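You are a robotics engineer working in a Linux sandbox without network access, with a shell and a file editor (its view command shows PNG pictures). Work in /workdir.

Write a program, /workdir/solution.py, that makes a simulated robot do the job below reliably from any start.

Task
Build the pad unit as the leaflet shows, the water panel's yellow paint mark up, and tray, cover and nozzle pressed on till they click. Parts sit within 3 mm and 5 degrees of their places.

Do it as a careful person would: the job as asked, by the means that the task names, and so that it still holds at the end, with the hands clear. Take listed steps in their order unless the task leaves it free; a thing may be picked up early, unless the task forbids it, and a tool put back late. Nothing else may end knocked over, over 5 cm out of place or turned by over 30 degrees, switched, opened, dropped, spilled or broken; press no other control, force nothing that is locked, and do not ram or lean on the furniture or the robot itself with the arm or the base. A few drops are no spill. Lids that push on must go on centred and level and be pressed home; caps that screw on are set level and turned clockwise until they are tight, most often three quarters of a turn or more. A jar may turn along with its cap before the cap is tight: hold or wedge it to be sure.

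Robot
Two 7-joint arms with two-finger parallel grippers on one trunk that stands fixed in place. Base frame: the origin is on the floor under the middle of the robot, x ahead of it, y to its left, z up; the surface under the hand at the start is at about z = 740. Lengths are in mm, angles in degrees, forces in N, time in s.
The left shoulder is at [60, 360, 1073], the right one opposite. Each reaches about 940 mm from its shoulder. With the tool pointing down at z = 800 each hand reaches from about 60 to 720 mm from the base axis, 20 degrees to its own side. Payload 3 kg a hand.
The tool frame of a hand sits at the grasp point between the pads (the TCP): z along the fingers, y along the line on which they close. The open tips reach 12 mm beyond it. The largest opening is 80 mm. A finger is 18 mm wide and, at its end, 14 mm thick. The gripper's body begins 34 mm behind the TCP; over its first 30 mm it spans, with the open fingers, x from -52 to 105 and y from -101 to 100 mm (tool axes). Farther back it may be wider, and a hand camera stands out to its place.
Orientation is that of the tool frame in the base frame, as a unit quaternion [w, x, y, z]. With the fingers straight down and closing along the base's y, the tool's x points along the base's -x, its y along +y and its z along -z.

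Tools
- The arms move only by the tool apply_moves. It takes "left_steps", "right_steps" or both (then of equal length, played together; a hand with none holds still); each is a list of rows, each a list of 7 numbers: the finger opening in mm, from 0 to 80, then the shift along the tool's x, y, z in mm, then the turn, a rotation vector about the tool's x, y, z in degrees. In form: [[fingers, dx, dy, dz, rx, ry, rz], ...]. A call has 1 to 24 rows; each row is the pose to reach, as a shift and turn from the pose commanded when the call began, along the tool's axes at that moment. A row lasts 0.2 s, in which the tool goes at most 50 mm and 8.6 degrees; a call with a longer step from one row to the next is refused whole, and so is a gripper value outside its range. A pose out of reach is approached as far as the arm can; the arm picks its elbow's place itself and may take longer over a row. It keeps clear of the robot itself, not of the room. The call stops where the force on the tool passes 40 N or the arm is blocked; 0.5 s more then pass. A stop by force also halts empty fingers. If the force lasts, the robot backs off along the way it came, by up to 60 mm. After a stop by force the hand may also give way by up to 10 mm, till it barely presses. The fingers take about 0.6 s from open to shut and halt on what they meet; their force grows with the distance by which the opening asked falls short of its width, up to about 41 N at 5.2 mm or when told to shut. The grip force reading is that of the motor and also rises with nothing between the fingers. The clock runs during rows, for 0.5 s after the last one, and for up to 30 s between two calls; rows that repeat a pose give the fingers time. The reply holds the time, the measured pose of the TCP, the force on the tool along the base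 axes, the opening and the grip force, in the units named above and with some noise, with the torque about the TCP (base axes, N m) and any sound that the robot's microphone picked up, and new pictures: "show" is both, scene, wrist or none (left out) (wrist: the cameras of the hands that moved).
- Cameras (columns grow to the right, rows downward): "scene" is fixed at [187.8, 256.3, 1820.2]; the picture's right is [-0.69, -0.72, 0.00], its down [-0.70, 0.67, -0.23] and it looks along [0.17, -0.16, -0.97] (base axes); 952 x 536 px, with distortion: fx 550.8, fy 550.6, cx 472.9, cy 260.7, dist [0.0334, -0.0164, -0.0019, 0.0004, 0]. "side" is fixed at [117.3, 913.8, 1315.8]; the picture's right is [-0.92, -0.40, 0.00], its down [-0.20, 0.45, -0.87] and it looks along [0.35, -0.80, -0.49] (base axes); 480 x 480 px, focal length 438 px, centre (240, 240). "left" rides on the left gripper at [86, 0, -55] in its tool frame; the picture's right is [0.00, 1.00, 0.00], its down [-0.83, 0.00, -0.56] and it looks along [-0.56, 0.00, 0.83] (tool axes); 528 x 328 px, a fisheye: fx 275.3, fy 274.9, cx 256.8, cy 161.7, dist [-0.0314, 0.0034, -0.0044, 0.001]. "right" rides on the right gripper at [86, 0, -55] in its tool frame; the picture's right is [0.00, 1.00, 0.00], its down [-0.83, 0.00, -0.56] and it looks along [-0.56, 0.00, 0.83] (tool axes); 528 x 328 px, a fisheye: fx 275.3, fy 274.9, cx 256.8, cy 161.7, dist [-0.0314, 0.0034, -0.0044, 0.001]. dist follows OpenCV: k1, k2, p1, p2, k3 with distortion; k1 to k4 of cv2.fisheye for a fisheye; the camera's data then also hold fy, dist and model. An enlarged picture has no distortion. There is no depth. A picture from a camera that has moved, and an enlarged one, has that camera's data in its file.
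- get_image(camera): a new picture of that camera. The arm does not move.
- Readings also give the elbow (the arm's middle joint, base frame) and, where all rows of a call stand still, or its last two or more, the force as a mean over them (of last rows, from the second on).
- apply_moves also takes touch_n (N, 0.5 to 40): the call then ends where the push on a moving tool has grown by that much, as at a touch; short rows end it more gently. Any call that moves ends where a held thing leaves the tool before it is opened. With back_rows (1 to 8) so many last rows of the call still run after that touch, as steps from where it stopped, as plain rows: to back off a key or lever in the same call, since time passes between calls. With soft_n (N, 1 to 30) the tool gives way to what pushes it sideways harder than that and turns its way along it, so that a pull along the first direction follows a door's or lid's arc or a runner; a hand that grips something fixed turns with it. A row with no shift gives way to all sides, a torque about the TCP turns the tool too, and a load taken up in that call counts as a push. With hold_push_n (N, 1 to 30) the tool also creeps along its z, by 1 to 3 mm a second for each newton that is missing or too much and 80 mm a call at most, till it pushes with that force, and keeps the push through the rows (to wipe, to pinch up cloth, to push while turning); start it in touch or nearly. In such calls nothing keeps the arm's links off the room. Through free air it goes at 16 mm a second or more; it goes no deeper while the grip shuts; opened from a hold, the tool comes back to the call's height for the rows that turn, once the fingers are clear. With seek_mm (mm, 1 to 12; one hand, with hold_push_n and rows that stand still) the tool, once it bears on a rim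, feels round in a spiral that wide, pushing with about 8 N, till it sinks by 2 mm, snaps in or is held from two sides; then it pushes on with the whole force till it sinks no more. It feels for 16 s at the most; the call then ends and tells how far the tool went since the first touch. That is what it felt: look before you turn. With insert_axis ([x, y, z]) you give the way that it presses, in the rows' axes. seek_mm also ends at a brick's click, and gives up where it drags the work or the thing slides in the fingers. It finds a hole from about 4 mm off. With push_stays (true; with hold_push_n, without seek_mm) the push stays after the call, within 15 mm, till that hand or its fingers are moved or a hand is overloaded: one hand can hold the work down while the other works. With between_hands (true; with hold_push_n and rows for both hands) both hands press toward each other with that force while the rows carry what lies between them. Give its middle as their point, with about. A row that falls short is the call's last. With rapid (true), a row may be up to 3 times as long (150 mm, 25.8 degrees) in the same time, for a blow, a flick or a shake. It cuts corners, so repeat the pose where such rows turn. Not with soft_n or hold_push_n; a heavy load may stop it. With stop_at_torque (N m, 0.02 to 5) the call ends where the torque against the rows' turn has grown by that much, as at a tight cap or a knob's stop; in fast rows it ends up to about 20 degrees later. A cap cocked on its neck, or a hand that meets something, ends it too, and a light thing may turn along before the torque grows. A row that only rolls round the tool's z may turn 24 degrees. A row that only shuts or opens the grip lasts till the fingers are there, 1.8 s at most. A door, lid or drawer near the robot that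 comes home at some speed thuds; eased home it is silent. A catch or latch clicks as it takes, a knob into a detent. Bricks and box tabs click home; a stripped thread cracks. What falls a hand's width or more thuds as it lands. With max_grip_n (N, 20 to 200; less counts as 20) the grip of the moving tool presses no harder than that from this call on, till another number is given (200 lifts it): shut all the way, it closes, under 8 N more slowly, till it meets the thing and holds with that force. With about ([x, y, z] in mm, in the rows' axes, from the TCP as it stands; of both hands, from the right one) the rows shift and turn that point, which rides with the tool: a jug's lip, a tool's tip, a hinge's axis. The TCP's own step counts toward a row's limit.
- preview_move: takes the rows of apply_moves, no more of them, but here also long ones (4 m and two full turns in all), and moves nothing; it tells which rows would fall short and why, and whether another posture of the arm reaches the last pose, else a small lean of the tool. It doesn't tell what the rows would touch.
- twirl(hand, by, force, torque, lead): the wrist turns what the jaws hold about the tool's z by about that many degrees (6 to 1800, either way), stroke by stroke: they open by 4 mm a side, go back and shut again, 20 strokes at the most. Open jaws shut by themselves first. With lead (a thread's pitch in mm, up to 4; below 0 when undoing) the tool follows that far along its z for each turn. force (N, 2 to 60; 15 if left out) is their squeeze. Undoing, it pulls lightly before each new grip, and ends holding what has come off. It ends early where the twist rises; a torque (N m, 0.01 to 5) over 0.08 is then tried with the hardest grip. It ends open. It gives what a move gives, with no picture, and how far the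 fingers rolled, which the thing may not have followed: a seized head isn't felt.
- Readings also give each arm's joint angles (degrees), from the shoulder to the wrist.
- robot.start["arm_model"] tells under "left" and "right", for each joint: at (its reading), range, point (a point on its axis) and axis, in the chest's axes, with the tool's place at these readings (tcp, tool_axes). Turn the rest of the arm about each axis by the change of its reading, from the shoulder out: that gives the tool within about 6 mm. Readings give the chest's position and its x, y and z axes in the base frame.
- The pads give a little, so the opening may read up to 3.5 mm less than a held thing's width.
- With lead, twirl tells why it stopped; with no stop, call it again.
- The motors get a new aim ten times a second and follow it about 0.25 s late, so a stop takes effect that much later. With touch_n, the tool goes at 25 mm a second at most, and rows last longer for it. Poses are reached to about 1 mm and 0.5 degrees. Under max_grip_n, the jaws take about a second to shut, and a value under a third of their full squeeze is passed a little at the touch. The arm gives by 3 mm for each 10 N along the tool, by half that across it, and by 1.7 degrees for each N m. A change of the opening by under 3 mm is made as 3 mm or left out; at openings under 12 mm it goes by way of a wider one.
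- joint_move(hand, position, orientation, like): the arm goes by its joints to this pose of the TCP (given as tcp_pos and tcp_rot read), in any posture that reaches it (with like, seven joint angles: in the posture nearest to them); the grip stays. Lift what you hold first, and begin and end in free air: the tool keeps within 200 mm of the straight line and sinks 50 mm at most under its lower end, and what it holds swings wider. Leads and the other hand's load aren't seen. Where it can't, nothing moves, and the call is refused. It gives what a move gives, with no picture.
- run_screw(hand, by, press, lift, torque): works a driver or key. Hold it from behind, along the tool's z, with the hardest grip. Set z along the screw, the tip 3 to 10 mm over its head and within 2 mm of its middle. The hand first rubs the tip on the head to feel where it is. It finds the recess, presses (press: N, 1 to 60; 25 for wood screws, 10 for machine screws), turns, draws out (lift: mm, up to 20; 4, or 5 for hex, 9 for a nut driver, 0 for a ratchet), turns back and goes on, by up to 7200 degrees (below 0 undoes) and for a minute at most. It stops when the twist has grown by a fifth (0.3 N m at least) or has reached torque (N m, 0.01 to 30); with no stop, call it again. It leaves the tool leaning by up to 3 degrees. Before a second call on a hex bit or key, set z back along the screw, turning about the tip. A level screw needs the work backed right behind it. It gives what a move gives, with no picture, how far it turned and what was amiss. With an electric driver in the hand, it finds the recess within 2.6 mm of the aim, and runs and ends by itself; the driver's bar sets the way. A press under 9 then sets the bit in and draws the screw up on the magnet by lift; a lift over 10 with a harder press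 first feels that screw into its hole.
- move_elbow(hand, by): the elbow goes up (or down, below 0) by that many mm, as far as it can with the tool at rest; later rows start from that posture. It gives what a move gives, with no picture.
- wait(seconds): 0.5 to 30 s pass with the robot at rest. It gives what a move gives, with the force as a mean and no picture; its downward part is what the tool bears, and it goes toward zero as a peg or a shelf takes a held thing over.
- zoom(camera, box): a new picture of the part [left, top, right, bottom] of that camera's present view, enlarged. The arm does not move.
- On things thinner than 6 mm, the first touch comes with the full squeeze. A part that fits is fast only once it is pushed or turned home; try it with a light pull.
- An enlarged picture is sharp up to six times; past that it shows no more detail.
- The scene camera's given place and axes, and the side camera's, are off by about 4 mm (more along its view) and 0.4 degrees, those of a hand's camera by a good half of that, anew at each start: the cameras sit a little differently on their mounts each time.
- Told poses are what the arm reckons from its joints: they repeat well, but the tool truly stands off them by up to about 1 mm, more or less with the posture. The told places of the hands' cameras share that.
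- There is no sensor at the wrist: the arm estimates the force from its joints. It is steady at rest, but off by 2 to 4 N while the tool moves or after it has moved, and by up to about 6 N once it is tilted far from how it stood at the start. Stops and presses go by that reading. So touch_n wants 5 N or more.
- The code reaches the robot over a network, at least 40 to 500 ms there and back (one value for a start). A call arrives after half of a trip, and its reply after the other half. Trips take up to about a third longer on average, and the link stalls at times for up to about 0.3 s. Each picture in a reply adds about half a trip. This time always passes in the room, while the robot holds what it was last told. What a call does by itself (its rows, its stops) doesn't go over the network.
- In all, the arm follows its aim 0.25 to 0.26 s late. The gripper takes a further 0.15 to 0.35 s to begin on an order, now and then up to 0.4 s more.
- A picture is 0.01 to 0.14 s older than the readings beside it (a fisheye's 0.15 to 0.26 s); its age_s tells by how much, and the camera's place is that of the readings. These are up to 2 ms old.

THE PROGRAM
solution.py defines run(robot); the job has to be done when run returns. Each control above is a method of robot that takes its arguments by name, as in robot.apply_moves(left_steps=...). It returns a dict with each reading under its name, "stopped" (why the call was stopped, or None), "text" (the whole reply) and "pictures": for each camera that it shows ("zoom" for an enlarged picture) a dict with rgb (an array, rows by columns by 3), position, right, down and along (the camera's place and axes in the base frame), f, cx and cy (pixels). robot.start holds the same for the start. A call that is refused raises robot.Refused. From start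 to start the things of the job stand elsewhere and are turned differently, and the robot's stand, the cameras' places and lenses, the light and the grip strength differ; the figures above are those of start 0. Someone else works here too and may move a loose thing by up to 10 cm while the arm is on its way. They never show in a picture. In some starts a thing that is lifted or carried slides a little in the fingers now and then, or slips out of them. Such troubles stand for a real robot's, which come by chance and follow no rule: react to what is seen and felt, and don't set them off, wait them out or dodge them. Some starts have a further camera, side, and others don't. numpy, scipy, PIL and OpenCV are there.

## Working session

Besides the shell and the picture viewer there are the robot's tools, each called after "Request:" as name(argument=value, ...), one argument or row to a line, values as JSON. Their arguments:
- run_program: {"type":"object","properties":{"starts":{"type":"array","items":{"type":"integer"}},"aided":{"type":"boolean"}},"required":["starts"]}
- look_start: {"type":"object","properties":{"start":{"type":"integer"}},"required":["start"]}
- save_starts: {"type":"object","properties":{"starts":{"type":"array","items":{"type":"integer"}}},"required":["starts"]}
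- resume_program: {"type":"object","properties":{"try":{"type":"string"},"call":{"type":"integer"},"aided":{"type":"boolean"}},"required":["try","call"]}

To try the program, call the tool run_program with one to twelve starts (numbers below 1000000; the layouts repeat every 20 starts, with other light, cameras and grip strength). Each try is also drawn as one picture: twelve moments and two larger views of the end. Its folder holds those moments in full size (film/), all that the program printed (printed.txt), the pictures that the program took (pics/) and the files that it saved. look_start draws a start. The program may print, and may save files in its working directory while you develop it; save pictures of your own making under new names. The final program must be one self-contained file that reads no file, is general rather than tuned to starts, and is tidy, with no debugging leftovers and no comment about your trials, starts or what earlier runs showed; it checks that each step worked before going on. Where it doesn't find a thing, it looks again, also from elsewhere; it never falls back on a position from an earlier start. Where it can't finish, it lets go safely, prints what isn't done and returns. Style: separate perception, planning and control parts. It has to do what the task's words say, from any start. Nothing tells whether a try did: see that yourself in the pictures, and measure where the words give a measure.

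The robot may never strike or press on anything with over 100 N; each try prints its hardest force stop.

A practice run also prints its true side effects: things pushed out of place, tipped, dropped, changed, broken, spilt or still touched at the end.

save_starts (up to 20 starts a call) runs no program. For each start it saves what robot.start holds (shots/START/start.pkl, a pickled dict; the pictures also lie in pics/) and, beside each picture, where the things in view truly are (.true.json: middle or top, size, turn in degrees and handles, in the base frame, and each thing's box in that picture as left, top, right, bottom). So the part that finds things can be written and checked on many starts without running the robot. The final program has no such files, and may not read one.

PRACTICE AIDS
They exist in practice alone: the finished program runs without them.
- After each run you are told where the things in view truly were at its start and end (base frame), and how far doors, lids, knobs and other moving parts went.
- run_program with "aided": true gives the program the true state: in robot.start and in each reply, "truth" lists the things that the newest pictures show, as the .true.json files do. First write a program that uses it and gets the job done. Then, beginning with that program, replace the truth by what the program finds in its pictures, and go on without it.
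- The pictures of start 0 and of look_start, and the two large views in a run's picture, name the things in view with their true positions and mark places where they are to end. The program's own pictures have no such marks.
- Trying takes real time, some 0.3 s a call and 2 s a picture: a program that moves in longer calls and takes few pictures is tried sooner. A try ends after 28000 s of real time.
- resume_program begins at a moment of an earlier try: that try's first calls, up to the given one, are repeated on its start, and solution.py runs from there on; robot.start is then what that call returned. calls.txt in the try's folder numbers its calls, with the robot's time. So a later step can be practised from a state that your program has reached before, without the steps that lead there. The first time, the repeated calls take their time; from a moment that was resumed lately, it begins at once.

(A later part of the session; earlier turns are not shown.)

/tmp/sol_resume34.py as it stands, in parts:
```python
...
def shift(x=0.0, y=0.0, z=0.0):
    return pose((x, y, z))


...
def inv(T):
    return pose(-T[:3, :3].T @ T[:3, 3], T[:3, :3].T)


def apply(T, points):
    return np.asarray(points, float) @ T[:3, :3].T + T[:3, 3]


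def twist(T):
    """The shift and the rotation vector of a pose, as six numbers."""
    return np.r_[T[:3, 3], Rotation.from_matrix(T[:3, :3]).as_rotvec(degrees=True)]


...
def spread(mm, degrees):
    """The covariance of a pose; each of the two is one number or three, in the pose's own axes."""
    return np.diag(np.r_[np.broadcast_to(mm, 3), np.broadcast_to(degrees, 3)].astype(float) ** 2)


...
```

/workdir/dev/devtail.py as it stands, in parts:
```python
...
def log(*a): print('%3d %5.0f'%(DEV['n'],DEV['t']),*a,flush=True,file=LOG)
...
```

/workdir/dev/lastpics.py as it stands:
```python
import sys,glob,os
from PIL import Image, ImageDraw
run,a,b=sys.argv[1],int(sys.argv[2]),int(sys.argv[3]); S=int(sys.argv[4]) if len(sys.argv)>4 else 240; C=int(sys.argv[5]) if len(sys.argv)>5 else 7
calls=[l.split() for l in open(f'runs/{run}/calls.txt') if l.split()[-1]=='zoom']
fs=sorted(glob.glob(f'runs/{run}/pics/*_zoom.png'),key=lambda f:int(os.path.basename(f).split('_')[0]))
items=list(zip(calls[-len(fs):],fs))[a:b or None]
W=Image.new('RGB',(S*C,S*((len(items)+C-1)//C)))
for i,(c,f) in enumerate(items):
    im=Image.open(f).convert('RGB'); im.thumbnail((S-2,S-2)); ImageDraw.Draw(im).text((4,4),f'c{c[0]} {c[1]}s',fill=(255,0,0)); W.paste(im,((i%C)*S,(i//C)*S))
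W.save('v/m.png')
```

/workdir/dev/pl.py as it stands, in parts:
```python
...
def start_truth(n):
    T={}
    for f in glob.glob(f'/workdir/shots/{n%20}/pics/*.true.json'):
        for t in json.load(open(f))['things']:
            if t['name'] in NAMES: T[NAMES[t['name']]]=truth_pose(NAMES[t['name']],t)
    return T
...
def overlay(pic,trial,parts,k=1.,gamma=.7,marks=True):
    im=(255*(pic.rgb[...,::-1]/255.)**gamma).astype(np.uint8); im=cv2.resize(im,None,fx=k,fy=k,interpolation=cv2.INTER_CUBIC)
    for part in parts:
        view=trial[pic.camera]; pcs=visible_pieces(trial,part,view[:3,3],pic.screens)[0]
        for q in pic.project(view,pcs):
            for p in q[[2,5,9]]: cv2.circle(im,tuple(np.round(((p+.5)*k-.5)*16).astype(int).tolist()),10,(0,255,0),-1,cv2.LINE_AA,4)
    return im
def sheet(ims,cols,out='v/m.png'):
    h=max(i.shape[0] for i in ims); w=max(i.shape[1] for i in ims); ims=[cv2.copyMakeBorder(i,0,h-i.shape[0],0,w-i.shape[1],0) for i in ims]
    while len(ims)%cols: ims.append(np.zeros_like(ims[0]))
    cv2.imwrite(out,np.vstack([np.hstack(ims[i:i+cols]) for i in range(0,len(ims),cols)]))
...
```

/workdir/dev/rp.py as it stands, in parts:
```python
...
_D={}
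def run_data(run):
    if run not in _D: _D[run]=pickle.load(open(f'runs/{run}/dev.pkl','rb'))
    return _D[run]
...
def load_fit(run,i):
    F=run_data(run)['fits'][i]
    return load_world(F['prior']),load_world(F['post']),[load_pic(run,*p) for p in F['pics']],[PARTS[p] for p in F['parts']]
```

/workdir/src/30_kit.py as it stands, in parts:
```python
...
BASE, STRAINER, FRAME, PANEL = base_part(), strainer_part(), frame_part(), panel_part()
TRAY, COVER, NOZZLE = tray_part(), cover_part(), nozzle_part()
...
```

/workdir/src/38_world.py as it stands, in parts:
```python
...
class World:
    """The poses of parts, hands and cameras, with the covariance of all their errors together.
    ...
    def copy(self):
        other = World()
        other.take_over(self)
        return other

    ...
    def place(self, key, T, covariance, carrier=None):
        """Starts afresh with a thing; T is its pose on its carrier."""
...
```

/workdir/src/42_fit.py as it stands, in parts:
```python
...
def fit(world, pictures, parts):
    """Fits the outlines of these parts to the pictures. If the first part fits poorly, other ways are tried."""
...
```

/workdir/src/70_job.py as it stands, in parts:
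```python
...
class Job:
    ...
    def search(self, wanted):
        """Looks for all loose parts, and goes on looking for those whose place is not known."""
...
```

Request:
run_program(
  starts=[174,171],
  aided=true,
)

```text
start 174: the program ran to its end; ended at 715 s after 591 calls; force stops 0; side effects: none; picture: runs/054_start174/film.png
truly, at the start (base frame, mm): drain strainer middle [501.0, -175.0, 764.0], turned 177.0 degrees; short pad frame middle [529.0, 307.0, 780.0], turned -90.0 degrees; small water panel middle [530.0, -330.0, 878.0], turned -33.0 degrees; black water tray middle [414.0, -68.0, 777.0], turned -85.0 degrees; splash cover middle [555.0, 307.0, 765.0], turned 0.0 degrees; feed nozzle middle [574.0, -202.0, 762.0], turned -98.0 degrees; pad leaflet middle [909.0, 162.0, 873.0], turned -95.0 degrees; drain base middle [590.0, -15.0, 804.0], turned -90.0 degrees; blue work t-shirt middle [758.0, -508.0, 788.0], its own corners (two of the hem, then the upper outer ends) [[749.0, -415.0, 749.0], [777.0, -519.0, 746.0], [628.0, -428.0, 756.0], [817.0, -439.0, 745.0]], the middle of its top edge [725.0, -617.0, 749.0], 12% lying open; pad kit board middle [530.0, 30.0, 761.0], turned -90.0 degrees; white laundry tote middle [735.0, -516.0, 777.0], turned -180.0 degrees; red plug middle [624.0, 488.0, 747.0], turned -90.0 degrees
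truly, at the end (base frame, mm): drain strainer middle [591.0, -15.0, 770.0], turned -153.0 degrees; short pad frame middle [591.0, -14.0, 933.0], turned -90.0 degrees; small water panel middle [591.0, -14.0, 938.0], turned -90.0 degrees; black water tray middle [591.0, -14.0, 1065.0], turned -90.0 degrees; splash cover middle [591.0, -14.0, 1096.0], turned -90.0 degrees; feed nozzle middle [591.0, -14.0, 1117.0], turned 90.0 degrees
Trouble: the strainer has not gone down to its seat.
Trouble: the strainer has not gone down to its seat.
Trouble: the strainer has not gone down to its seat.
Trouble: the strainer has not gone down to its seat.
Trouble: the strainer has not gone down to its seat.
The pad unit is built.

start 171: the program ran to its end; ended at 940 s after 618 calls; force stops 0; side effects: none; picture: runs/054_start171/film.png
truly, at the start (base frame, mm): drain strainer middle [349.0, -269.0, 764.0], turned 159.0 degrees; short pad frame middle [429.0, 307.0, 780.0], turned -90.0 degrees; small water panel middle [430.0, -330.0, 878.0], turned -41.0 degrees; black water tray middle [330.0, -15.0, 777.0], turned -90.0 degrees; splash cover middle [455.0, 307.0, 765.0], turned 0.0 degrees; feed nozzle middle [374.0, -217.0, 762.0], turned 16.0 degrees; drain base middle [490.0, -15.0, 804.0], turned -90.0 degrees; pad kit board middle [430.0, 30.0, 761.0], turned -90.0 degrees; pad leaflet middle [781.0, 225.0, 873.0], turned -93.0 degrees; blue work t-shirt middle [658.0, -508.0, 788.0], its own corners (two of the hem, then the upper outer ends) [[649.0, -415.0, 749.0], [677.0, -518.0, 746.0], [528.0, -427.0, 756.0], [717.0, -439.0, 745.0]], the middle of its top edge [626.0, -617.0, 749.0], 12% lying open; white laundry tote middle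 [635.0, -516.0, 777.0], turned -180.0 degrees
truly, at the end (base frame, mm): drain strainer middle [490.0, -14.0, 770.0], turned 116.0 degrees; short pad frame middle [489.0, -14.0, 933.0], turned -90.0 degrees; small water panel middle [490.0, -14.0, 938.0], turned 90.0 degrees; black water tray middle [489.0, -14.0, 1065.0], turned -90.0 degrees; splash cover middle [489.0, -14.0, 1096.0], turned -90.0 degrees; feed nozzle middle [489.0, -14.0, 1117.0], turned 31.0 degrees
Trouble: the tray slipped out of the fingers.
Trouble: the nozzle slipped out of the fingers.
The pad unit is built.
```

```bash
cd /workdir && awk '/plan frame/{exit} 1' runs/054_start174/log.txt | grep -v " follow \(left\|right\)\| views \|in view\|distinction\|   ends" | cut -c1-330 | head -70
```

```text
  6     9 #0 track l pads 0.75 d0.0/0.0
  7     9 #1 track r pads 0.73 d0.0/0.0
  9     9 #2 identify s base 0.64 d7.4/0.1
 10     9 #3 identify s base 0.55 d13.6/1.6
 12     9 #4 identify s frame 0.56 d7.9/0.1 T-B[-6.3 -7.2 -1. ] y-90.0 t90
 13     9 #5 identify s frame 0.32 d5.3/0.8 T-B[-16.5 -15.4  -0.3] y-90.0 t90
 14     9 #6 identify s frame 0.28 d0.9/0.2 T-B[ -1.5 247.   -0.4] y-90.0 t90
 15     9 #7 identify s panel 0.70 d6.3/0.2 T-B[-4.3 10.6 -0.1] y-33.0 t90
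 15     9 #8 identify s panel 0.70 d6.3/0.1 T-B[-4.3 10.6 -0.1] y-33.0 t90
 16     9 #9 identify s cover 0.65 d4.2/0.1 T-B[-13.3  -5.    0.5] y0.0 t0
 17     9 #10 identify s cover 0.39 d7.5/7.9 T-B[37.  -4.8  0.5] y0.0 t0
 18     9 #11 identify s cover 0.47 d16.7/0.1 T-B[ -27.9 -148.6    0.5] y0.0 t0
 19     9 #12 identify s tray 0.56 d2.7/0.2 T-B[-6.7 -1.3  0.3] y-85.0 t0
 19     9 #13 identify s tray 0.56 d2.6/0.2 T-B[-6.7 -1.2  0.3] y-85.0 t0
 20     9 #14 identify s tray 0.17 d3.1/0.5 T-B[-21.3  25.5   0.5] y-85.0 t0
 20     9 #15 identify s tray 0.22 d3.9/2.5 T-B[-20.   23.9   0.5] y-85.0 t0
 21     9 #16 identify s tray 0.22 d21.7/0.0 T-B[-116.6 -485.3    0.5] y-85.0 t0
 21     9 #17 identify s tray 0.18 d1.9/0.1 T-B[-116.7 -508.8    0.5] y-85.0 t0
 22     9 #18 identify s tray 0.50 d10.7/0.2 T-B[-18.3  -5.4  -0.6] y-85.0 t0
 22     9 #19 identify s tray 0.43 d4.0/0.5 T-B[-5.5  2.2 -0.4] y-85.0 t0
 23     9 #20 identify s tray 0.23 d7.5/5.9 T-B[-11.8 -51.9  -0.6] y-85.0 t0
 23     9 #21 identify s tray 0.20 d1.0/5.2 T-B[ -9.3 -45.9  -0.5] y-85.0 t0
 24     9 #22 identify s tray 0.21 d1.8/1.6 T-B[-25.6  24.7  -0.5] y-85.0 t0
 24     9 #23 identify s tray 0.25 d18.8/1.2 T-B[-26.9   5.4  -0.5] y-85.0 t0
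 25     9 #24 identify s tray 0.57 d7.1/3.0 T-B[-15.3   5.1  -2.9] y-85.0 t0
 25     9 #25 identify s tray 0.49 d6.5/0.4 T-B[-15.2   5.8  -2.8] y-85.0 t0
 26     9 #26 identify s tray 0.70 d12.4/0.5 T-B[ 1.3  7.9 -2.8] y-85.0 t0
 26     9 #27 identify s tray 0.56 d6.4/0.4 T-B[-12.8   5.   -2.9] y-85.0 t0
 27     9 #28 identify s strainer 0.76 d2.7/1.3 T-B[-7.6  6.3 -0. ] y177.0 t0
 28     9 #29 identify s nozzle 0.79 d5.3/1.0 T-B[-9.5  6.9 -0. ] y-98.0 t90
 28     9 #30 identify s nozzle 0.57 d5.8/8.9 T-B[-12.9   8.6   0. ] y-98.0 t90
 30     9 #31 track lr base 0.00 d8.5/0.2; strainer 0.00 d8.5/0.2 T-B[-2.6 13.   0.1] y177.0 t0; frame 0.75 d9.0/0.3 T-B[-0.8 -0.7 -1.8] y-90.0 t90; panel 0.00 d8.5/0.2 T-B[ 0.4 17.1  0.4] y-33.0 t90; tray 0.00 d8.6/0.2 T-B[-7.9 11.6 -3.1] y-85.0 t0; cover 0.52 d8.7/0.2 T-B[-7.8  1.1 -0.2] y0.0 t0; nozzle 0.00 d8.4/0.2 T-B[-4.5 
 31     9 plots taken [np.float64(-144.0), np.float64(0.0), np.float64(144.0), np.float64(288.0)]
 32     9 #32 follow 0.60:-1*,0.60:-10,0.61:-15 s frame 0.60 d0.3/0.1 T-B[-0.9 -0.4 -2.1] y-90.0 t90
 33     9 #33 follow 0.73:-0*,0.75:-4,0.76:-10 s panel 0.73 d0.1/0.0 T-B[ 0.3 17.1  0.5] y-33.0 t90
 34     9 #34 follow 0.65:5*,0.65:-4,0.65:-10 s cover 0.65 d0.1/0.0 T-B[-7.7  1.4 -0.4] y0.0 t0
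 35     9 #35 follow 0.55:-3*,0.55:-11,0.55:-18 s tray 0.55 d0.1/0.0 T-B[-7.9 11.8 -3. ] y-85.0 t0
 36     9 #36 follow 0.75:0*,0.75:-6,0.75:-11 s strainer 0.75 d0.0/0.1 T-B[-2.7 13.1  0.2] y177.0 t0
 37     9 #37 follow 0.78:-3*,0.77:-11,0.78:-16 s nozzle 0.78 d0.1/0.1 T-B[-4.5 13.7  0.4] y-98.0 t90
 37     9 plan strainer ('left', '7.0', array([  0.,   0.,  24.,  16., 179.,   0.]), 54, array([51., 42.,  0., 89., -0., 49., 40.]), array([594., -29., 758.]))
 41    32 #38 follow 0.00:0,0.00:-3,0.66:-18 NONE l strainer 0.31 d2.9/0.1 T-B[-0.5 11.1  0.6] y177.0 t0
 43    32 #39 identify l strainer 0.85 d2.5/0.7 T-B[-0.6  0.4  0.1] y177.0 t0
 43    32 moved by 12.8
 43    32 plan strainer ('left', '8.4', array([  0.,   0.,  24.,  31., 177.,   0.]), 54, array([50., 40.,  0., 92., -0., 48., 29.]), array([594., -29., 758.]))
 46    36 #40 follow 0.82:1*,0.82:-4,0.82:-9 l strainer 0.82 d0.1/0.3 T-B[-0.5  0.5  0.1] y177.0 t0
 46    36 moved by 0.1
 49    43 out of sight
 51    46 grip left strainer 35.8 37.6 [-0.4  1.   0.1]
 55    51 #41 follow 0.76:-2*,0.75:-8,0.74:-15 l strainer 0.76 d0.4/0.3 T-B[-0.5  0.1  0.4] y176.0 t0
 60    55 #42 follow 0.78:-3*,0.79:-10,0.79:-18 l strainer 0.78 d0.5/0.1 T-B[-1.1 -0.2  0.5] y178.0 t0; base 0.45 d3.0/0.1 T-B[-1.2 15.5  0. ] y-90.0 t0
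 62    55 #43 follow 0.81:-1*,0.84:-6,0.80:-15 lr strainer 0.81 d0.8/0.1 T-B[-1.8  0.2  0.8] y178.0 t0; base 0.00 d0.3/0.1 T-B[-1.6 15.7  0. ] y-90.0 t0
 62    55   > strainer off [ 3.2  2.6 44.3  0.1 -0.1 -0.1] doubt [0.75 0.72 0.38] ('slid', array([-0.2,  0.1,  0.7, -0.1, -0.1,  0. ]))
 66    60 #44 follow 0.79:-0*,0.81:-6,0.78:-13 lr strainer 0.79 d0.4/0.1 T-B[-2.4  1.1  0.3] y178.0 t0; base 0.00 d0.0/0.0 T-B[-1.5 15.7  0. ] y-90.0 t0
 66    60   > strainer off [-0.1 -0.4 13.7  0.1 -0.2 -0.1] doubt [0.97 0.95 0.44] ('slid', array([-0.4,  0.1,  0.9, -0.1, -0.2,  0. ]))
 67    63 down [ 0.3 -0.4  9.7] False [0.2 0.8 1.1]
 70    64 #45 follow 0.76:-9*,0.73:-17,0.71:-23 lr strainer 0.76 d0.5/0.2 T-B[-2.1  0.2 -0.1] y178.0 t0; base 0.43 d1.1/0.0 T-B[-2.  16.7  0.1] y-90.0 t0
 70    64   > strainer off [-0.8  1.5 10.2  0.1  0.  -0. ] doubt [0.34 0.42 0.3 ] ('slid', array([-0. ,  0.1,  0.6, -0.1, -0.1,  0. ]))
 70    64 TROUBLE the strainer has not gone down to its seat
 73    68 #46 follow 0.78:2*,0.79:-5,0.79:-12 l strainer 0.78 d0.0/0.0 T-B[-1.9  0.3  0.4] y178.0 t0; base 0.00 d0.0/0.0 T-B[-2.  16.7  0.1] y-90.0 t0
 75    68 #47 follow 0.76:2*,0.76:-6,0.76:-13 lr strainer 0.76 d0.1/0.1 T-B[-2.   0.3  0.4] y178.0 t0; base 0.00 d0.0/0.0 T-B[-2.  16.7  0.1] y-90.0 t0
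 75    68   > strainer off [-1.   1.4 43.6  0.  -0.1 -0. ] doubt [0.92 0.97 0.38] ('slid', array([-0.1,  0.1,  0.6, -0.1, -0.1,  0. ]))
 79    73 #48 follow 0.82:2*,0.82:-5,0.82:-12 lr strainer 0.82 d0.0/0.1 T-B[-1.8  0.5  0.4] y177.0 t0; base 0.00 d0.0/0.0 T-B[-2.  16.7  0.1] y-90.0 t0
 79    73   > strainer off [-0.1  0.2 13.6  0.  -0.1 -0. ] doubt [1.1  1.15 0.44] ('slid', array([-0. ,  0.1,  0.6, -0.1, -0.2,  0. ]))
 80    76 down [ 0.9 -0.8  9.9] False [-0.1  2.4  0.7]
 83    77 #49 follow 0.78:2*,0.78:-6,0.79:-13 lr strainer 0.78 d0.1/0.0 T-B[-1.7  0.4 -0.1] y177.0 t1; base 0.00 d0.0/0.0 T-B[-2.  16.8  0.1] y-90.0 t0
 83    77   > strainer off [-0.3  0.3 10.1 -0.   0.1 -0. ] doubt [1.25 1.3  0.46] ('slid', array([ 0. ,  0.1,  0.6, -0.1, -0.2,  0. ]))
 83    77 TROUBLE the strainer has not gone down to its seat
 86    81 #50 follow 0.78:-2*,0.79:-9,0.79:-17 l strainer 0.78 d0.1/0.1 T-B[-1.7  0.5  0.2] y177.0 t1; base 0.46 d7.0/0.1 T-B[-1.3  9.8  0. ] y-90.0 t0
 86    81 route [30.   27.74] 133 122 [[-28. -31.  -0. 130.  -0.  81. -28.]
 [ 65.  38.   0. 103. -65.  82. -38.]]
```

```bash
cd /workdir && python - <<'EOF'
import re,glob,numpy as np
rows={}
for f in sorted(glob.glob('runs/0[345]*/log.txt')):
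    L=open(f).read().splitlines()
    tr=next((l for l in L if ' track lr ' in l or ' track l base' in l or ' track r base' in l),None)
    if not tr: continue
    sup={m[1]:float(m[2]) for m in re.finditer(r'(\w+) ([\d.]+) d',tr)}
    tb={m[1]:np.array(m[2].split(),float) for m in re.finditer(r'(\w+) [\d.]+ d\S+ T-B\[(.*?)\]',tr)}
    b0=[float(m[1]) for l in L[:8] for m in [re.search(r'identify s base ([\d.]+)',l)] if m]
    fs=[(float(m[1]),m[2]) for l in L for m in [re.search(r'strainer [\d.]+ d[^;]*; base ([\d.]+) (d.*?)( y|$)',l)] if m][:2]
    if 'panel' in tb and 'frame' in tb:
        rows[f.split('_')[1][:-8]]=(round(tb['panel'][1]-tb['frame'][1],1),f[5:-8],max(b0) if b0 else 0,sup.get('base'),round(max(np.abs(v[:2]).max() for v in tb.values()),1),fs)
print(len(rows))
R=sorted(rows.values(),key=lambda r:-r[4])
for r in R[:14]: print(r)
print(np.percentile([r[2] for r in R],[0,5,25,50,75]),np.percentile([r[3] for r in R],[0,5,25,50,75]),np.percentile([r[5][0][0] for r in R if r[5]],[0,5,25,50,75]))
EOF
grep -n "def board_outline" -A6 src/29_shapes.py; grep -n "def base_outline" -A22 src/29_shapes.py
```

```text
89
(np.float64(-3.1), '035_start94', 0.81, 0.68, np.float64(640.8), [(0.78, 'd0.6/0.1 T-B[-0.2 -0.3  0. ]'), (0.74, 'd0.6/0.1 T-B[-0.8 -0.5 -0. ]')])
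(np.float64(17.8), '054_start174', 0.64, 0.0, np.float64(17.1), [(0.45, 'd3.0/0.1 T-B[-1.2 15.5  0. ]'), (0.0, 'd0.3/0.1 T-B[-1.6 15.7  0. ]')])
(np.float64(-1.8), '043_start135', 0.82, 0.69, np.float64(8.1), [(0.65, 'd0.6/0.0 T-B[ 0.2  0.1 -0.1]'), (0.75, 'd0.7/0.1 T-B[-0.3 -0.2 -0. ]')])
(np.float64(-1.6), '035_start93', 0.77, 0.71, np.float64(6.0), [(0.73, 'd0.9/0.0 T-B[0.  0.2 0.1]'), (0.74, 'd0.5/0.1 T-B[-0.4 -0.   0.1]')])
(np.float64(-4.5), '030_start61', 0.71, 0.6, np.float64(4.8), [(0.79, 'd1.2/0.0 T-B[-0.4  0.7 -0. ]'), (0.77, 'd0.9/0.1 T-B[-0.6 -0.1  0. ]')])
(np.float64(-0.8), '031_start71', 0.77, 0.63, np.float64(4.5), [(0.75, 'd0.4/0.1 T-B[-0.1  1.2 -0.2]'), (0.74, 'd0.7/0.1 T-B[-0.7  0.9 -0.2]')])
(np.float64(-2.3), '038_start107', 0.69, 0.61, np.float64(3.5), [(0.63, 'd0.3/0.0 T-B[-0.7 -0.8 -0.1]'), (0.64, 'd0.1/0.1 T-B[-0.7 -0.8 -0.1]')])
(np.float64(-2.3), '052_start122', 0.81, 0.68, np.float64(3.5), [(0.73, 'd1.0/0.0 T-B[ 1.1  0.7 -0. ]'), (0.75, 'd0.8/0.1 T-B[ 0.5  0.3 -0.1]')])
(np.float64(-3.3), '038_start104', 0.83, 0.63, np.float64(3.2), [(0.67, 'd0.2/0.1 T-B[-0.2  0.6 -0.2]'), (0.74, 'd0.3/0.0 T-B[-0.2  0.3 -0.3]')])
(np.float64(-2.3), '043_start103', 0.69, 0.62, np.float64(3.0), [(0.78, 'd0.4/0.2 T-B[ 0.7 -0.1 -0.1]'), (0.77, 'd0.4/0.1 T-B[ 0.9 -0.4 -0.1]')])
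(np.float64(-1.6), '038_start110', 0.71, 0.74, np.float64(3.0), [(0.6, 'd0.6/0.1 T-B[ 0.1  0.1 -0.2]'), (0.66, 'd0.4/0.1 T-B[-0.1 -0.2 -0.2]')])
(np.float64(-2.4), '034_start48', 0.74, 0.68, np.float64(2.9), [])
(np.float64(-1.4), '038_start102', 0.81, 0.73, np.float64(2.9), [(0.74, 'd1.2/0.1 T-B[ 0.6  0.1 -0.2]'), (0.75, 'd0.4/0.1 T-B[ 0.3 -0.1 -0.2]')])
(np.float64(-2.3), '052_start105', 0.72, 0.59, np.float64(2.8), [(0.73, 'd0.3/0.1 T-B[-0.5  0.6 -0.1]'), (0.68, 'd0.7/0.1 T-B[-1.2  0.4 -0.1]')])
[0.62  0.684 0.74  0.78  0.8  ] [0.    0.584 0.63  0.66  0.7  ] [0.45   0.6185 0.68   0.73   0.75  ]
5:def board_outline():
6-    return Outline(box(*BOARD_SIZE, (-1, 0)), [], colour=colour(warm=0.22))
7-
8-
9-def pads_outline(opening):
10-    corners = np.array([(7.2, 0, 10.6), (7.4, 9.8, 10.6), (9.55, 8.8, -4.7), (-7.7, 7.65, -6.1), (-9.1, -0.15, -5.2)])
11-    corners[:, 1] += opening / 2
16:def base_outline():
17-    post = (box(36, (110, 145.3), (5, 45)) + box(36, (137, 145.3), (45, 101))
18-            + box((29.7, 36), (122, 145.3), (45, 101)).mirrored(X)
19-            + box(36, (142, 145.3), (101, 105)) + box((33.5, 36), (122, 145.3), (101, 105)).mirrored(X))
20-    pan = box(49, 157, (0, 6)) + box((47.2, 50), 156, (0, 35)).mirrored(X) + box(46, (157.2, 160), (0, 35)).mirrored(Y)
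21-    along = (chain((35.9, 145.4, 35), (35.9, 145.4, 104.6), (35.8, 122, 104.6), (35.8, 122, 45.2), (35.7, 110, 45.2),
22-                   (35.7, 110, 6))
23-             + chain((29.7, 137, 45), (29.7, 122, 45), (29.7, 122, 100.5), (29.7, 137, 100.5), (29.7, 137, 45))
24-             + [straight((x, 0, z), (x, 148, z)) for x, z in ((49.7, 35.1), (47.2, 35), (50, 2.2))])
25-    across = [straight((-x, y, z), (x, y, z)) for x, y, z in (
26-        (36, 145.4, 104.7), (29.7, 137.1, 99.8), (29.7, 137.3, 45.3), (36, 110, 45), (36, 110, 6), (38, 159.8, 35))]
27-    drain = [circle(23.7, 15), circle(19.7, 13.8), circle(10.8, 6)]
28-    return Outline(pan + post.mirrored(Y), mirrored(along, X, Y) + mirrored(across, Y) + drain)
29-
30-
31-def strainer_outline():
32-    rings = [circle(18.8, 23.4), circle(15.6, 23.8), circle(18.1, 0.4)]
33-    return Outline(cylinder(18.6, (0, 24)), rings, [barrel(18.6, 2, 22.5, 19.1)], colour(warm=(-9, -0.83)))
34-
35-
36-def frame_outline():
37-    web = box((0, 26.4), 1.1, (-1, 289.3)).at(shift(y=135.1) @ turn(Z, -12.4))
38-    leg = web + box((26, 28.5), (122, 134.3), (-1, 285.5)) + box((24.3, 26), (122, 124), (0, 230))
```

```bash
cd /workdir && sed -n 1,256p src/42_fit.py
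```

```text
# ==================================================================================================
# Perception: fitting outlines to pictures
# ==================================================================================================

PEAKS = 5             # how many edges are kept along each search line
REACH = 32            # steps to each side along a search line
LEAST_SUPPORT = 0.42  # the share of a part's edges that must be found to follow it,
FAIR_SUPPORT = 0.55   # to know it anew,
GOOD_SUPPORT = 0.62   # to try no other match nearby,
SURE_SUPPORT = 0.7    # and to look for it nowhere else


class Picture:
    """An enlarged, hence undistorted, picture, and the robot's body as it stood in it."""

    def __init__(self, data, camera, screens):
        self.rgb, self.camera, self.screens = data["rgb"], camera, screens
        self.f, self.centre = data["f"], np.array([data["cx"], data["cy"]])
        self.size = np.array(self.rgb.shape[1::-1])
        self.levels = self.rgb.astype(np.float32) + 16

    def project(self, view, points):
        local = (points - view[:3, 3]) @ view[:3, :3]
        return local[..., :2] / np.maximum(local[..., 2:], 1e-3) * self.f + self.centre

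    def shows(self, pixels, margin=0):
        return ((pixels >= margin) & (pixels <= self.size - 1 - margin)).all(-1)

    def light(self, blur):
        """The picture in proportion to the light, so that blurring leaves its edges in place."""
        return cv2.GaussianBlur(self.levels ** 2, (0, 0), blur)

    def tints(self, blur):
        """How light, how warm and how green each pixel is."""
        red, green, blue = np.moveaxis(cv2.GaussianBlur(np.log(self.levels), (0, 0), blur), -1, 0)
        return np.stack([(red + green + blue) / 3, red - blue, green - (red + blue) / 2], -1)

    def roughness(self, scale):
        """How much fine pattern there is about each pixel, at `scale` pixels to the millimetre."""
        grey = cv2.GaussianBlur(np.log(self.levels).mean(2), (0, 0), max(0.7, 0.25 * scale))
        slope = np.hypot(*np.gradient(grey)) * max(1.0, 0.35 * scale)
        return cv2.GaussianBlur(np.clip(slope / 0.045 - 0.25, 0, 1), (0, 0), max(1.2, 1.1 * scale))[..., None]


def model_error(outline):
    """How closely the true edges keep to an outline."""
    return 1.2 if outline.ragged else 0.25


def trust(outline):
    """How much an edge counts. Where a ragged one seems to lie depends on the view and the background."""
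    return 0.4 if outline.ragged else 1.0


def look_up(image, pixels):
    grid = pixels.reshape(len(pixels), -1, 2).astype(np.float32)
    values = cv2.remap(image, grid, None, cv2.INTER_LINEAR, borderMode=cv2.BORDER_REPLICATE)
    return values.reshape(*pixels.shape[:-1], -1)


def visible_pieces(world, part, eye, screens):
    """The pieces of a part's outline that can be seen from the eye, the edge that each is on, and
    the side (1 or -1) on which the part lies where a piece is on its silhouette."""
    outline, T = part.outline, world[part]
    pieces, edge = outline.pieces(apply(inv(T), eye))
    pieces, body = apply(T, pieces), outline.body.at(T)
    middle = pieces[:, PIECE_POINTS // 2]
    aside = unit(np.cross(middle - eye, pieces[:, -1] - pieces[:, 0]))
    covered = [body.hide(eye, 2 * (middle + way * aside) - eye, 0).astype(int) for way in (1.2, -1.2)]
    side = covered[0] - covered[1]
    others = sum((other.outline.body.at(world[other]) for other in world.parts if other is not part), body + screens)
    if BASE in world:
        others += BOARD_FIXTURES.at(world.board)
    seen = np.flatnonzero(side) if outline.ragged else np.arange(len(side))
    hidden = others.hide(eye, pieces[seen][:, [0, PIECE_POINTS // 2, -1]].reshape(-1, 3)).reshape(-1, 3)
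    seen = seen[~hidden.any(1)]
    return pieces[seen], edge[seen], side[seen]


@dataclass
class Readings:
    """For each piece of outline: what edges lie across it, and how it would move with each error."""

    slopes: np.ndarray       # pixels across the piece for each error of the world
    peaks: np.ndarray        # where the edges lie, in pixels from the piece
    strengths: np.ndarray
    clutter: np.ndarray      # how much edge strength there is to a pixel of search line
    width: np.ndarray        # how closely the true edge is expected
    chance: np.ndarray       # that it shows at all
    weight: np.ndarray       # less than 1, since the pieces of one edge share their errors
    owner: np.ndarray
    ways: np.ndarray         # the direction in the room that lies across the piece

    @staticmethod
    def joined(several):
        return Readings(*(np.concatenate(columns) for columns in zip(*(vars(one).values() for one in several))))

    def odds(self, moved, width, rows=slice(None)):
        """For pieces moved so far, how well each edge explains them, against none doing so."""
        off = (self.peaks[rows] - moved[..., None]) / width[..., None]
        scale = self.chance[rows] / (1 - self.chance[rows]) / (2.5 * width * self.clutter[rows])
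        return self.strengths[rows] * scale[..., None] * np.exp(-0.5 * off ** 2)


def read_edges(world, picture, part, covariance):
    """Searches across each visible piece of the part's outline, as far as the covariance asks."""
    view, outline = world[picture.camera], part.outline
    pieces, edge, side = visible_pieces(world, part, view[:3, 3], picture.screens)
    pixels = picture.project(view, pieces)
    usable = picture.shows(pixels, 3).all(1) & (np.linalg.norm(pixels[:, -1] - pixels[:, 0], axis=1) > 3)
    pieces, pixels, edge, side = (values[usable] for values in (pieces, pixels, edge, side))
    length = np.linalg.norm(pixels[:, -1] - pixels[:, 0], axis=1)
    normals = unit(np.gradient(pixels, axis=1))[..., ::-1] * [-1, 1]
    middle, normal = pixels[:, PIECE_POINTS // 2], normals[:, PIECE_POINTS // 2]
    offsets = middle[None] - middle[:, None]
    crowded = ((np.abs(normal @ normal.T) > 0.97) & (np.abs((offsets * normal[:, None]).sum(2)) < 2.5)
               & (np.linalg.norm(offsets, axis=2) < 0.7 * length[:, None] + 2.5) & (edge != edge[:, None])).any(1)
    keep = (side != 0) | ~crowded
    if keep.sum() < 3:
        return None
    points, pixels, normals, normal, edge, side, length = (
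        values[keep] for values in (pieces[:, PIECE_POINTS // 2], pixels, normals, normal, edge, side, length))

    local = apply(inv(view), points)
    scale = picture.f / local[:, 2]
    ways = np.c_[normal, -(normal * local[:, :2]).sum(1) / local[:, 2]] * scale[:, None] @ view[:3, :3].T
    slopes = world.slopes(part, points, ways) - world.slopes(picture.camera, points, ways)
    reach = 3 * np.sqrt((slopes @ covariance * slopes).sum(1)) + 5
    step = max(1.0, np.percentile(reach, 80) / REACH, np.median(scale) * (0.5 if outline.ragged else 0.15))

    lines = pixels[:, None] + step * np.arange(-REACH - 1, REACH + 2)[:, None, None] * normals[:, None]
    if outline.ragged:
        profile = look_up(picture.roughness(np.median(scale)), lines).mean(2)
        rise = np.maximum((profile[:, 2:, 0] - profile[:, :-2, 0]) * side[:, None], 0)
        response = contrast = rise / step * max(1.2, 1.1 * np.median(scale)) * 0.3
    else:
        profile = look_up(picture.light(0.55 * step), lines).mean(2)
        change = (profile[:, 2:] - profile[:, :-2]) / 2
        response = np.sqrt((change ** 2).mean(2))
        response *= np.where(change.mean(2) * (side * outline.tone)[:, None] < 0, 0.3, 1)
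        contrast = response / profile[:, 1:-1].mean(2) / 2
    before, here, after = response[:, :-2], response[:, 1:-1], response[:, 2:]
    floor = np.maximum(0.008, 2.5 * np.percentile(contrast, 25, axis=1, keepdims=True))
    strength = np.where(contrast > floor, contrast / (contrast + 0.05), 0)[:, 1:-1] * (here > before) * (here >= after)
    place = step * (np.arange(1 - REACH, REACH) + 0.5 * (before - after) / np.minimum(before - 2 * here + after, -1e-9))
    near = np.abs(np.arange(1 - REACH, REACH) * step) < np.maximum(reach, 10 * step)[:, None]
    best = np.argsort(-strength * near, axis=1)[:, :PEAKS]
    clutter = ((strength * near).sum(1) + 0.6) / near.sum(1) / step
    width = np.hypot(0.45 * step, scale * model_error(outline))
    weight = trust(outline) * np.bincount(edge)[edge] ** -0.5 * np.minimum(length / 12, 1) * np.where(side != 0, 1, 0.5)
    return Readings(slopes, np.take_along_axis(np.where(strength > 0, place, 0), best, 1),
                    np.take_along_axis(strength * near, best, 1), clutter, width, np.where(side != 0, 0.85, 0.55),
                    weight, np.full(len(edge), part), unit(ways))


def sample_matches(readings, covariance, count=400):
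    """Likely errors, found by matching piece after piece in many ways at once (a particle filter)."""
    errors, covariance, weights = np.zeros((count, len(covariance))), covariance.copy(), np.ones(count)
    random = np.random.default_rng(0)
    promise = readings.strengths.max(1) * readings.chance / readings.clutter * readings.weight ** 0.5
    for row in np.argsort(-promise * random.uniform(0.3, 1, len(promise)))[:150]:
        gain = covariance @ readings.slopes[row]
        variance = gain @ readings.slopes[row] + (1.5 * readings.width[row]) ** 2
        moved = errors @ readings.slopes[row]
        odds = np.c_[readings.odds(moved, np.sqrt(variance), row), np.ones(count)].cumsum(1)
        choice = (odds < random.uniform(0, odds[:, -1])[:, None]).sum(1)
        surprise = np.where(choice < PEAKS, readings.peaks[row, choice % PEAKS] - moved,
                            random.normal(0, np.sqrt(variance), count))
        errors += np.outer(surprise, gain / variance)
        covariance -= np.outer(gain, gain / variance)
        weights *= odds[:, -1] ** 0.5
        weights /= weights.sum()
        if (weights ** 2).sum() > 2.5 / count:
            errors, weights = errors[random.choice(count, count, p=weights)], np.ones(count)
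    return errors[random.choice(count, 6, p=weights / weights.sum())]


def polish(readings, covariance, so_far, error):
    """The nearest best error by reweighted least squares, its covariance, and the evidence for it: the
    logarithm of how much likelier the readings are with the outlines there than with nothing there.

    The readings were taken with the error `so_far` already allowed for."""
    slopes = readings.slopes
    for blur in (1.6, 1.3, 1, 1, 1, 1):
        odds = readings.odds(slopes @ (error - so_far), blur * readings.width)
        total = odds.sum(1)
        target = (odds * readings.peaks).sum(1) / np.maximum(total, 1e-12) + slopes @ so_far
        weighted = slopes.T * (total / (1 + total) * readings.weight / readings.width ** 2)
        shrink = np.linalg.inv(np.eye(len(covariance)) + covariance @ weighted @ slopes)
        error = shrink @ covariance @ weighted @ target
    surprise = error @ weighted @ (target - slopes @ error)
    evidence = (readings.weight @ np.log((1 + total) * (1 - readings.chance))
                + (np.linalg.slogdet(shrink)[1] - surprise) / 2)
    return error, shrink @ covariance, evidence, total


def share_found(readings, found, part):
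    """The share of a part's edges that were found. The direction that is worst borne out counts for
    half, since a part that has slid along its length still matches on its long sides."""
    own = readings.owner == part
    weight, ways = (readings.weight * readings.chance)[own], readings.ways[own]
    overall = weight @ found[own] / (weight.sum() + 0.5)
    directional = np.linalg.solve(ways.T * weight @ ways + np.eye(3) / 2,
                                  ways.T * weight * found[own] @ ways + overall * np.eye(3) / 2)
    return (overall + np.linalg.eigvals(directional).real.min()) / 2


@dataclass
class Fit:
    world: World          # as it is in the light of some pictures
    support: dict         # for each part, the share of its edges that were found
    evidence: float
    error: np.ndarray     # by which the world was corrected
    reach: np.ndarray     # the covariance within which a better fit may still lie


def improve(world, pictures, parts, last, search=True):
    """The distinct fits that are found from an earlier one on, the best first."""
    found = [read_edges(last.world, picture, part, last.reach) for picture in pictures for part in parts]
    if not any(found):
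        return [last]
    readings, fits = Readings.joined(filter(None, found)), []
    starts = [last.error, *(last.error + sample_matches(readings, last.reach) if search else ())]
    optima = [polish(readings, world.covariance, last.error, start) for start in starts]
    for error, left, evidence, odds in sorted(optima, key=lambda optimum: -optimum[2]):
        if all(np.abs(readings.slopes @ (error - other.error) / readings.width).max() > 5 for other in fits):
            trial = world.copy()
            trial.correct(error)
            trial.covariance = (left + left.T) / 2
            support = {part: share_found(readings, odds / (1 + odds), part) for part in parts}
            fits.append(Fit(trial, support, evidence, error, 4 * left + 0.03 * last.reach))
    return fits


def fit(world, pictures, parts):
    """Fits the outlines of these parts to the pictures. If the first part fits poorly, other ways are tried."""
    start = Fit(world.copy(), dict.fromkeys(parts, 0.0), 0.0, np.zeros(len(world.covariance)), world.covariance)
    fits = []
    for rough in improve(world, pictures, parts, start)[:3]:
        better = improve(world, pictures, parts, rough)[0]
        fits.append(improve(world, pictures, parts, better, search=False)[0])
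        if all(fits[-1].support[part] >= GOOD_SUPPORT for part in parts[:1]):
            break
    return max(fits, key=lambda one: one.evidence)


def explain(world, pictures, parts):
    """A fit of those of the parts that show in the pictures."""
    result = fit(world, pictures, parts)
    if any(0 < share < LEAST_SUPPORT for share in result.support.values()):
        rest = explain(world, pictures, [part for part in parts if result.support[part] >= LEAST_SUPPORT])
        DEV['rejected'] = result  #D
        return replace(rest, support={**dict.fromkeys(parts, 0.0), **rest.support})
    return result
```

```bash
cd /workdir && export OMP_NUM_THREADS=1 && cat > /tmp/t1.py <<'EOF'
exec(open('/workdir/dev/rp.py').read())
run='054_start174'
for i in (2,3,4,26,31):
    A,B,pics,parts=load_fit(run,i)
    print(i,[p.name for p in parts],'scene prior',A['scene'][:3,3],'post',B['scene'][:3,3],'sd',np.sqrt(np.diag(B.covariance)[B.slot['scene']]),'base',B[BASE][:3,3])
A,B,pics,parts=load_fit(run,2)
T=start_truth(174)
# all parts at truth, camera free
ps=[load_fit(run,i)[2][0] for i in (2,4,7,9,12,28,29)]
for dz in (-40,-20,0,20,40):
    W=World(); W.place('scene',A['scene']@shift(z=dz),spread((8,8,8),.4))
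    for p,t in T.items(): W.place(p,t,spread(.4,.3))
    r=fit(W,ps,[BASE,FRAME,COVER,STRAINER,NOZZLE])
    print(dz,twist(inv(A['scene'])@r.world['scene']),round(r.evidence),{p.name:round(s,2) for p,s in r.support.items()})
    if dz==0: keep=r
sheet([overlay(pics[0],B,[BASE],1),overlay(pics[0],keep.world,[BASE],1)],1)
EOF
python /tmp/t1.py
```

```text
2 ['base'] scene prior [ 433.  -116.6 1851.6] post [ 432.76 -118.4  1874.71] sd [3.72 3.73 1.29 0.22 0.19 0.39] base [599.52 -17.99 751.98]
3 ['base'] scene prior [ 433.  -116.6 1851.6] post [ 433.42 -113.3  1844.84] sd [3.72 3.75 1.34 0.27 0.19 0.39] base [595.84   4.21 752.  ]
4 ['frame'] scene prior [ 432.76 -118.4  1874.71] post [ 432.87 -117.24 1873.22] sd [3.72 3.71 1.23 0.16 0.17 0.39] base [599.05 -22.11 751.98]
26 ['tray'] scene prior [ 432.88 -117.23 1873.37] post [ 432.67 -117.25 1873.84] sd [3.72 3.71 1.09 0.16 0.17 0.39] base [600.25 -23.02 751.98]
31 ['base', 'strainer', 'frame', 'panel', 'tray', 'cover', 'nozzle'] scene prior [ 432.91 -117.23 1872.79] post [ 430.44 -126.61 1872.99] sd [3.09 2.45 0.84 0.13 0.14 0.16] base [593.7  -28.47 752.01]
-40 [-13.98   1.79 -23.1   -0.06   0.25   0.27] -78 {'base': np.float64(0.51), 'frame': np.float64(0.6), 'cover': np.float64(0.49), 'strainer': np.float64(0.22), 'nozzle': np.float64(0.41)}
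-20 [-0.17  1.33  6.67  0.31 -0.32 -0.11] 141 {'base': np.float64(0.82), 'frame': np.float64(0.86), 'cover': np.float64(0.87), 'strainer': np.float64(0.84), 'nozzle': np.float64(0.76)}
0 [-0.56  1.58  6.81  0.32 -0.3  -0.11] 147 {'base': np.float64(0.82), 'frame': np.float64(0.86), 'cover': np.float64(0.87), 'strainer': np.float64(0.83), 'nozzle': np.float64(0.76)}
20 [-0.73  1.7   6.89  0.33 -0.29 -0.12] 146 {'base': np.float64(0.82), 'frame': np.float64(0.86), 'cover': np.float64(0.87), 'strainer': np.float64(0.83), 'nozzle': np.float64(0.76)}
40 [-1.11  1.8   7.02  0.33 -0.27 -0.12] 140 {'base': np.float64(0.82), 'frame': np.float64(0.86), 'cover': np.float64(0.87), 'strainer': np.float64(0.84), 'nozzle': np.float64(0.76)}
```

View /workdir/v/m.png

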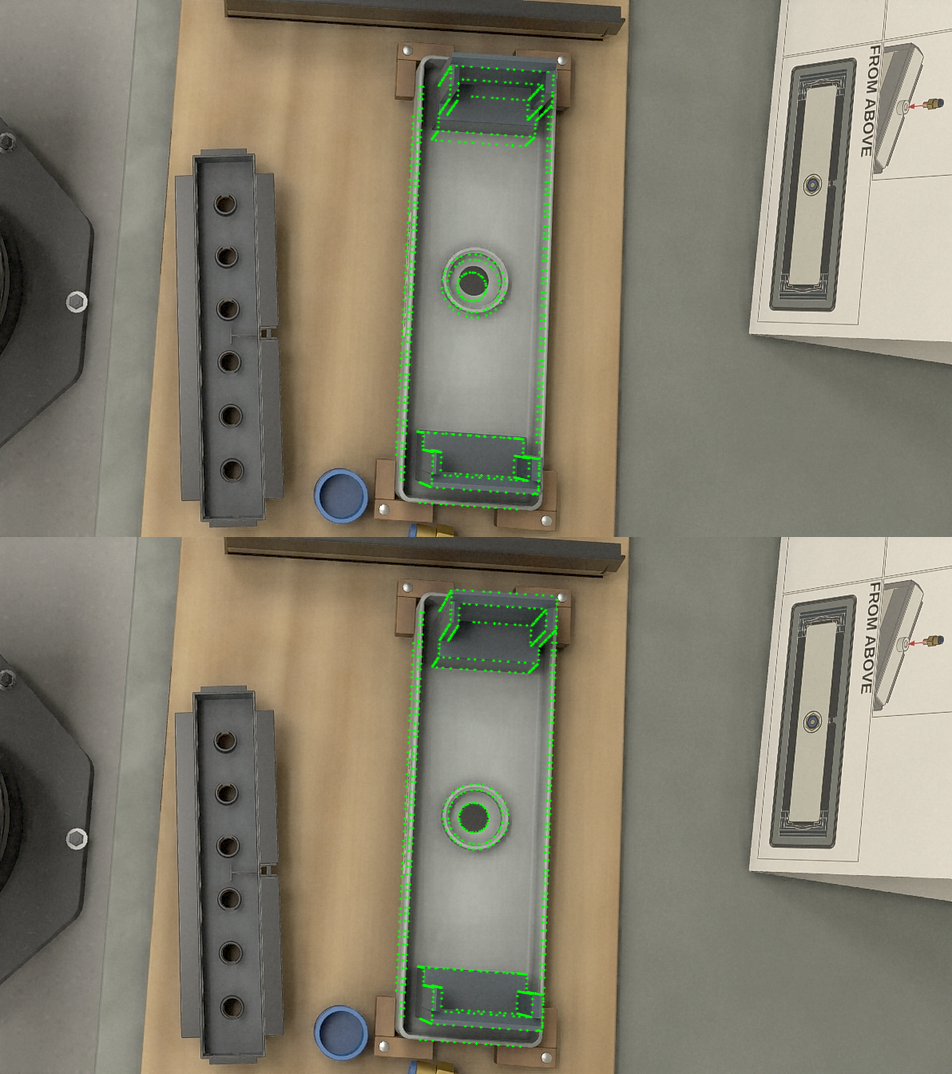

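```bash
cd /workdir && export OMP_NUM_THREADS=1 && cat > /tmp/t2.py <<'EOF'
exec(open('/workdir/dev/rp.py').read())
import re
runs={}
for f in sorted(glob.glob('runs/0[345]*/dev.pkl')): runs[f.split('_')[1][:-8]]=f[5:-8]
runs=sorted(runs.values())[int(sys.argv[1])::2]
out=[]
for run in runs:
    try:
        i=next(i for i,F in enumerate(run_data(run)['fits']) if F['tag']=='identify' and F['parts']==['base'])
        A,B,pics,parts=load_fit(run,i)
    except Exception as e: print(run,'skip',repr(e)[:60]); continue
    _D.clear()
    res=[]; t=time.time()
    for dx,dy in ((0,0),(0,8),(0,-8),(6,0),(-6,0),(0,14),(0,-14)):
        W=A.copy(); W.local[BASE]=W.local[BASE]@shift(dx,dy)
        r=fit(W,pics,[BASE]); res.append((r.evidence,r.support[BASE],r.world['scene'][2,3],apply(inv(r.world['scene']),r.world[BASE][:3,3])))
    best=max(res,key=lambda r:r[0])
    bad=[np.linalg.norm(r[3]-best[3])>4 for r in res]
    if any(bad): print(run,'best %.0f %.2f'%best[:2],' | '.join(('X%.0f %.2f dz%.0f'%(r[0],r[1],r[2]-best[2]) if b else 'ok') for r,b in zip(res,bad)),flush=True)
    out.append((sum(bad),best[1],(time.time()-t)/7))
print(len(out),np.mean(out,0),np.sort([o[1] for o in out])[:6])
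EOF
(python /tmp/t2.py 0 > /tmp/o0 2>&1 &) ; python /tmp/t2.py 1 > /tmp/o1 2>&1; sleep 15; cat /tmp/o0 /tmp/o1
```

```text
030_start61 best 5 0.65 X1 0.71 dz13 | ok | X1 0.71 dz13 | X1 0.71 dz13 | ok | X2 0.71 dz14 | X1 0.71 dz13
031_start75 best 18 0.80 ok | ok | ok | ok | X-4 0.62 dz33 | X-7 0.54 dz3 | ok
032_start74 best 15 0.81 ok | ok | ok | ok | ok | ok | X2 0.60 dz20
054_start174 best 19 0.81 X-4 0.64 dz31 | ok | ok | X-5 0.63 dz32 | X-6 0.63 dz33 | ok | ok
41 [0.27 0.77 0.09] [0.65 0.69 0.69 0.69 0.71 0.71]
030_start68 best 28 0.82 ok | ok | ok | ok | ok | X17 0.70 dz2 | ok
035_start100 best -21 0.56 X-23 0.44 dz18 | X-28 0.40 dz18 | X-26 0.41 dz16 | X-24 0.44 dz17 | X-25 0.43 dz18 | X-33 0.35 dz17 | ok
037_start97 skip StopIteration()
040_start90 skip StopIteration()
049_start159 best 20 0.79 ok | X-11 0.57 dz30 | ok | ok | ok | ok | ok
052_start105 best 8 0.73 ok | ok | ok | X7 0.69 dz6 | ok | ok | ok
38 [0.24 0.78 0.1 ] [0.56 0.69 0.7  0.7  0.71 0.73]
```

```bash
cd /workdir && head -3 runs/053_start171/calls.txt; grep -v "zoom\|wait" runs/053_start171/calls.txt | awk '$1>318 && $1<500 {printf "%s:%s:%s ", $1,$2,substr($NF,1,5)}'; echo; grep zoom runs/053_start171/calls.txt | awk '{n++; if ($1>=353 && !p) {print n; p=1}} END {print n}'
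```

```text
1 2.3 s apply_moves
2 3.9 s apply_moves
3 6.4 s joint_move
319:465.0:joint 320:466.9:joint 323:470.8:apply 324:474.0:apply 327:477.4:apply 328:479.5:apply 329:481.1:apply 330:483.2:apply 331:485.4:apply 332:488.0:apply 333:489.9:joint 334:491.6:joint 335:493.3:joint 336:494.9:joint 342:501.3:joint 343:503.3:joint 344:505.2:joint 347:509.1:apply 348:512.3:apply 351:515.8:apply 352:517.5:apply 353:519.1:apply 354:521.7:apply 357:525.3:joint 358:526.9:joint 359:528.0:joint 362:532.6:joint 363:534.3:joint 370:541.3:apply 378:548.3:apply 386:558.6:apply 387:563.0:apply 388:564.8:apply 389:567.4:apply 396:573.4:joint 397:575.1:joint 398:577.3:joint 399:579.3:joint 403:584.1:joint 404:586.9:joint 405:589.5:joint 406:591.0:joint 409:594.6:apply 410:596.6:apply 411:599.8:apply 415:606.1:joint 416:607.9:joint 417:610.1:joint 418:612.4:joint 419:614.2:apply 424:620.2:joint 425:622.6:joint 426:624.2:joint 429:627.8:apply 430:629.8:apply 431:632.9:apply 434:636.3:apply 435:638.5:apply 436:640.1:apply 437:642.6:apply 440:646.8:joint 441:648.4:joint 442:650.0:joint 445:654.5:joint 446:656.2:joint 454:663.4:apply 460:670.6:apply 461:674.5:apply 462:676.1:apply 463:678.8:apply 470:685.0:joint 471:686.7:joint 472:689.5:joint 473:691.5:joint 474:694.0:apply 477:708.6:joint 478:711.0:joint 479:712.7:joint 480:715.1:joint 483:718.7:apply 484:720.7:apply 485:723.9:apply 488:727.3:apply 489:729.6:apply 490:731.2:apply 491:733.7:apply 494:736.8:joint 497:740.8:apply 498:743.3:apply 499:745.1:apply 
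152
222
```

```bash
cd /workdir && python dev/lastpics.py 053_start171 140 190 200 8
```

```text
(no output)
```

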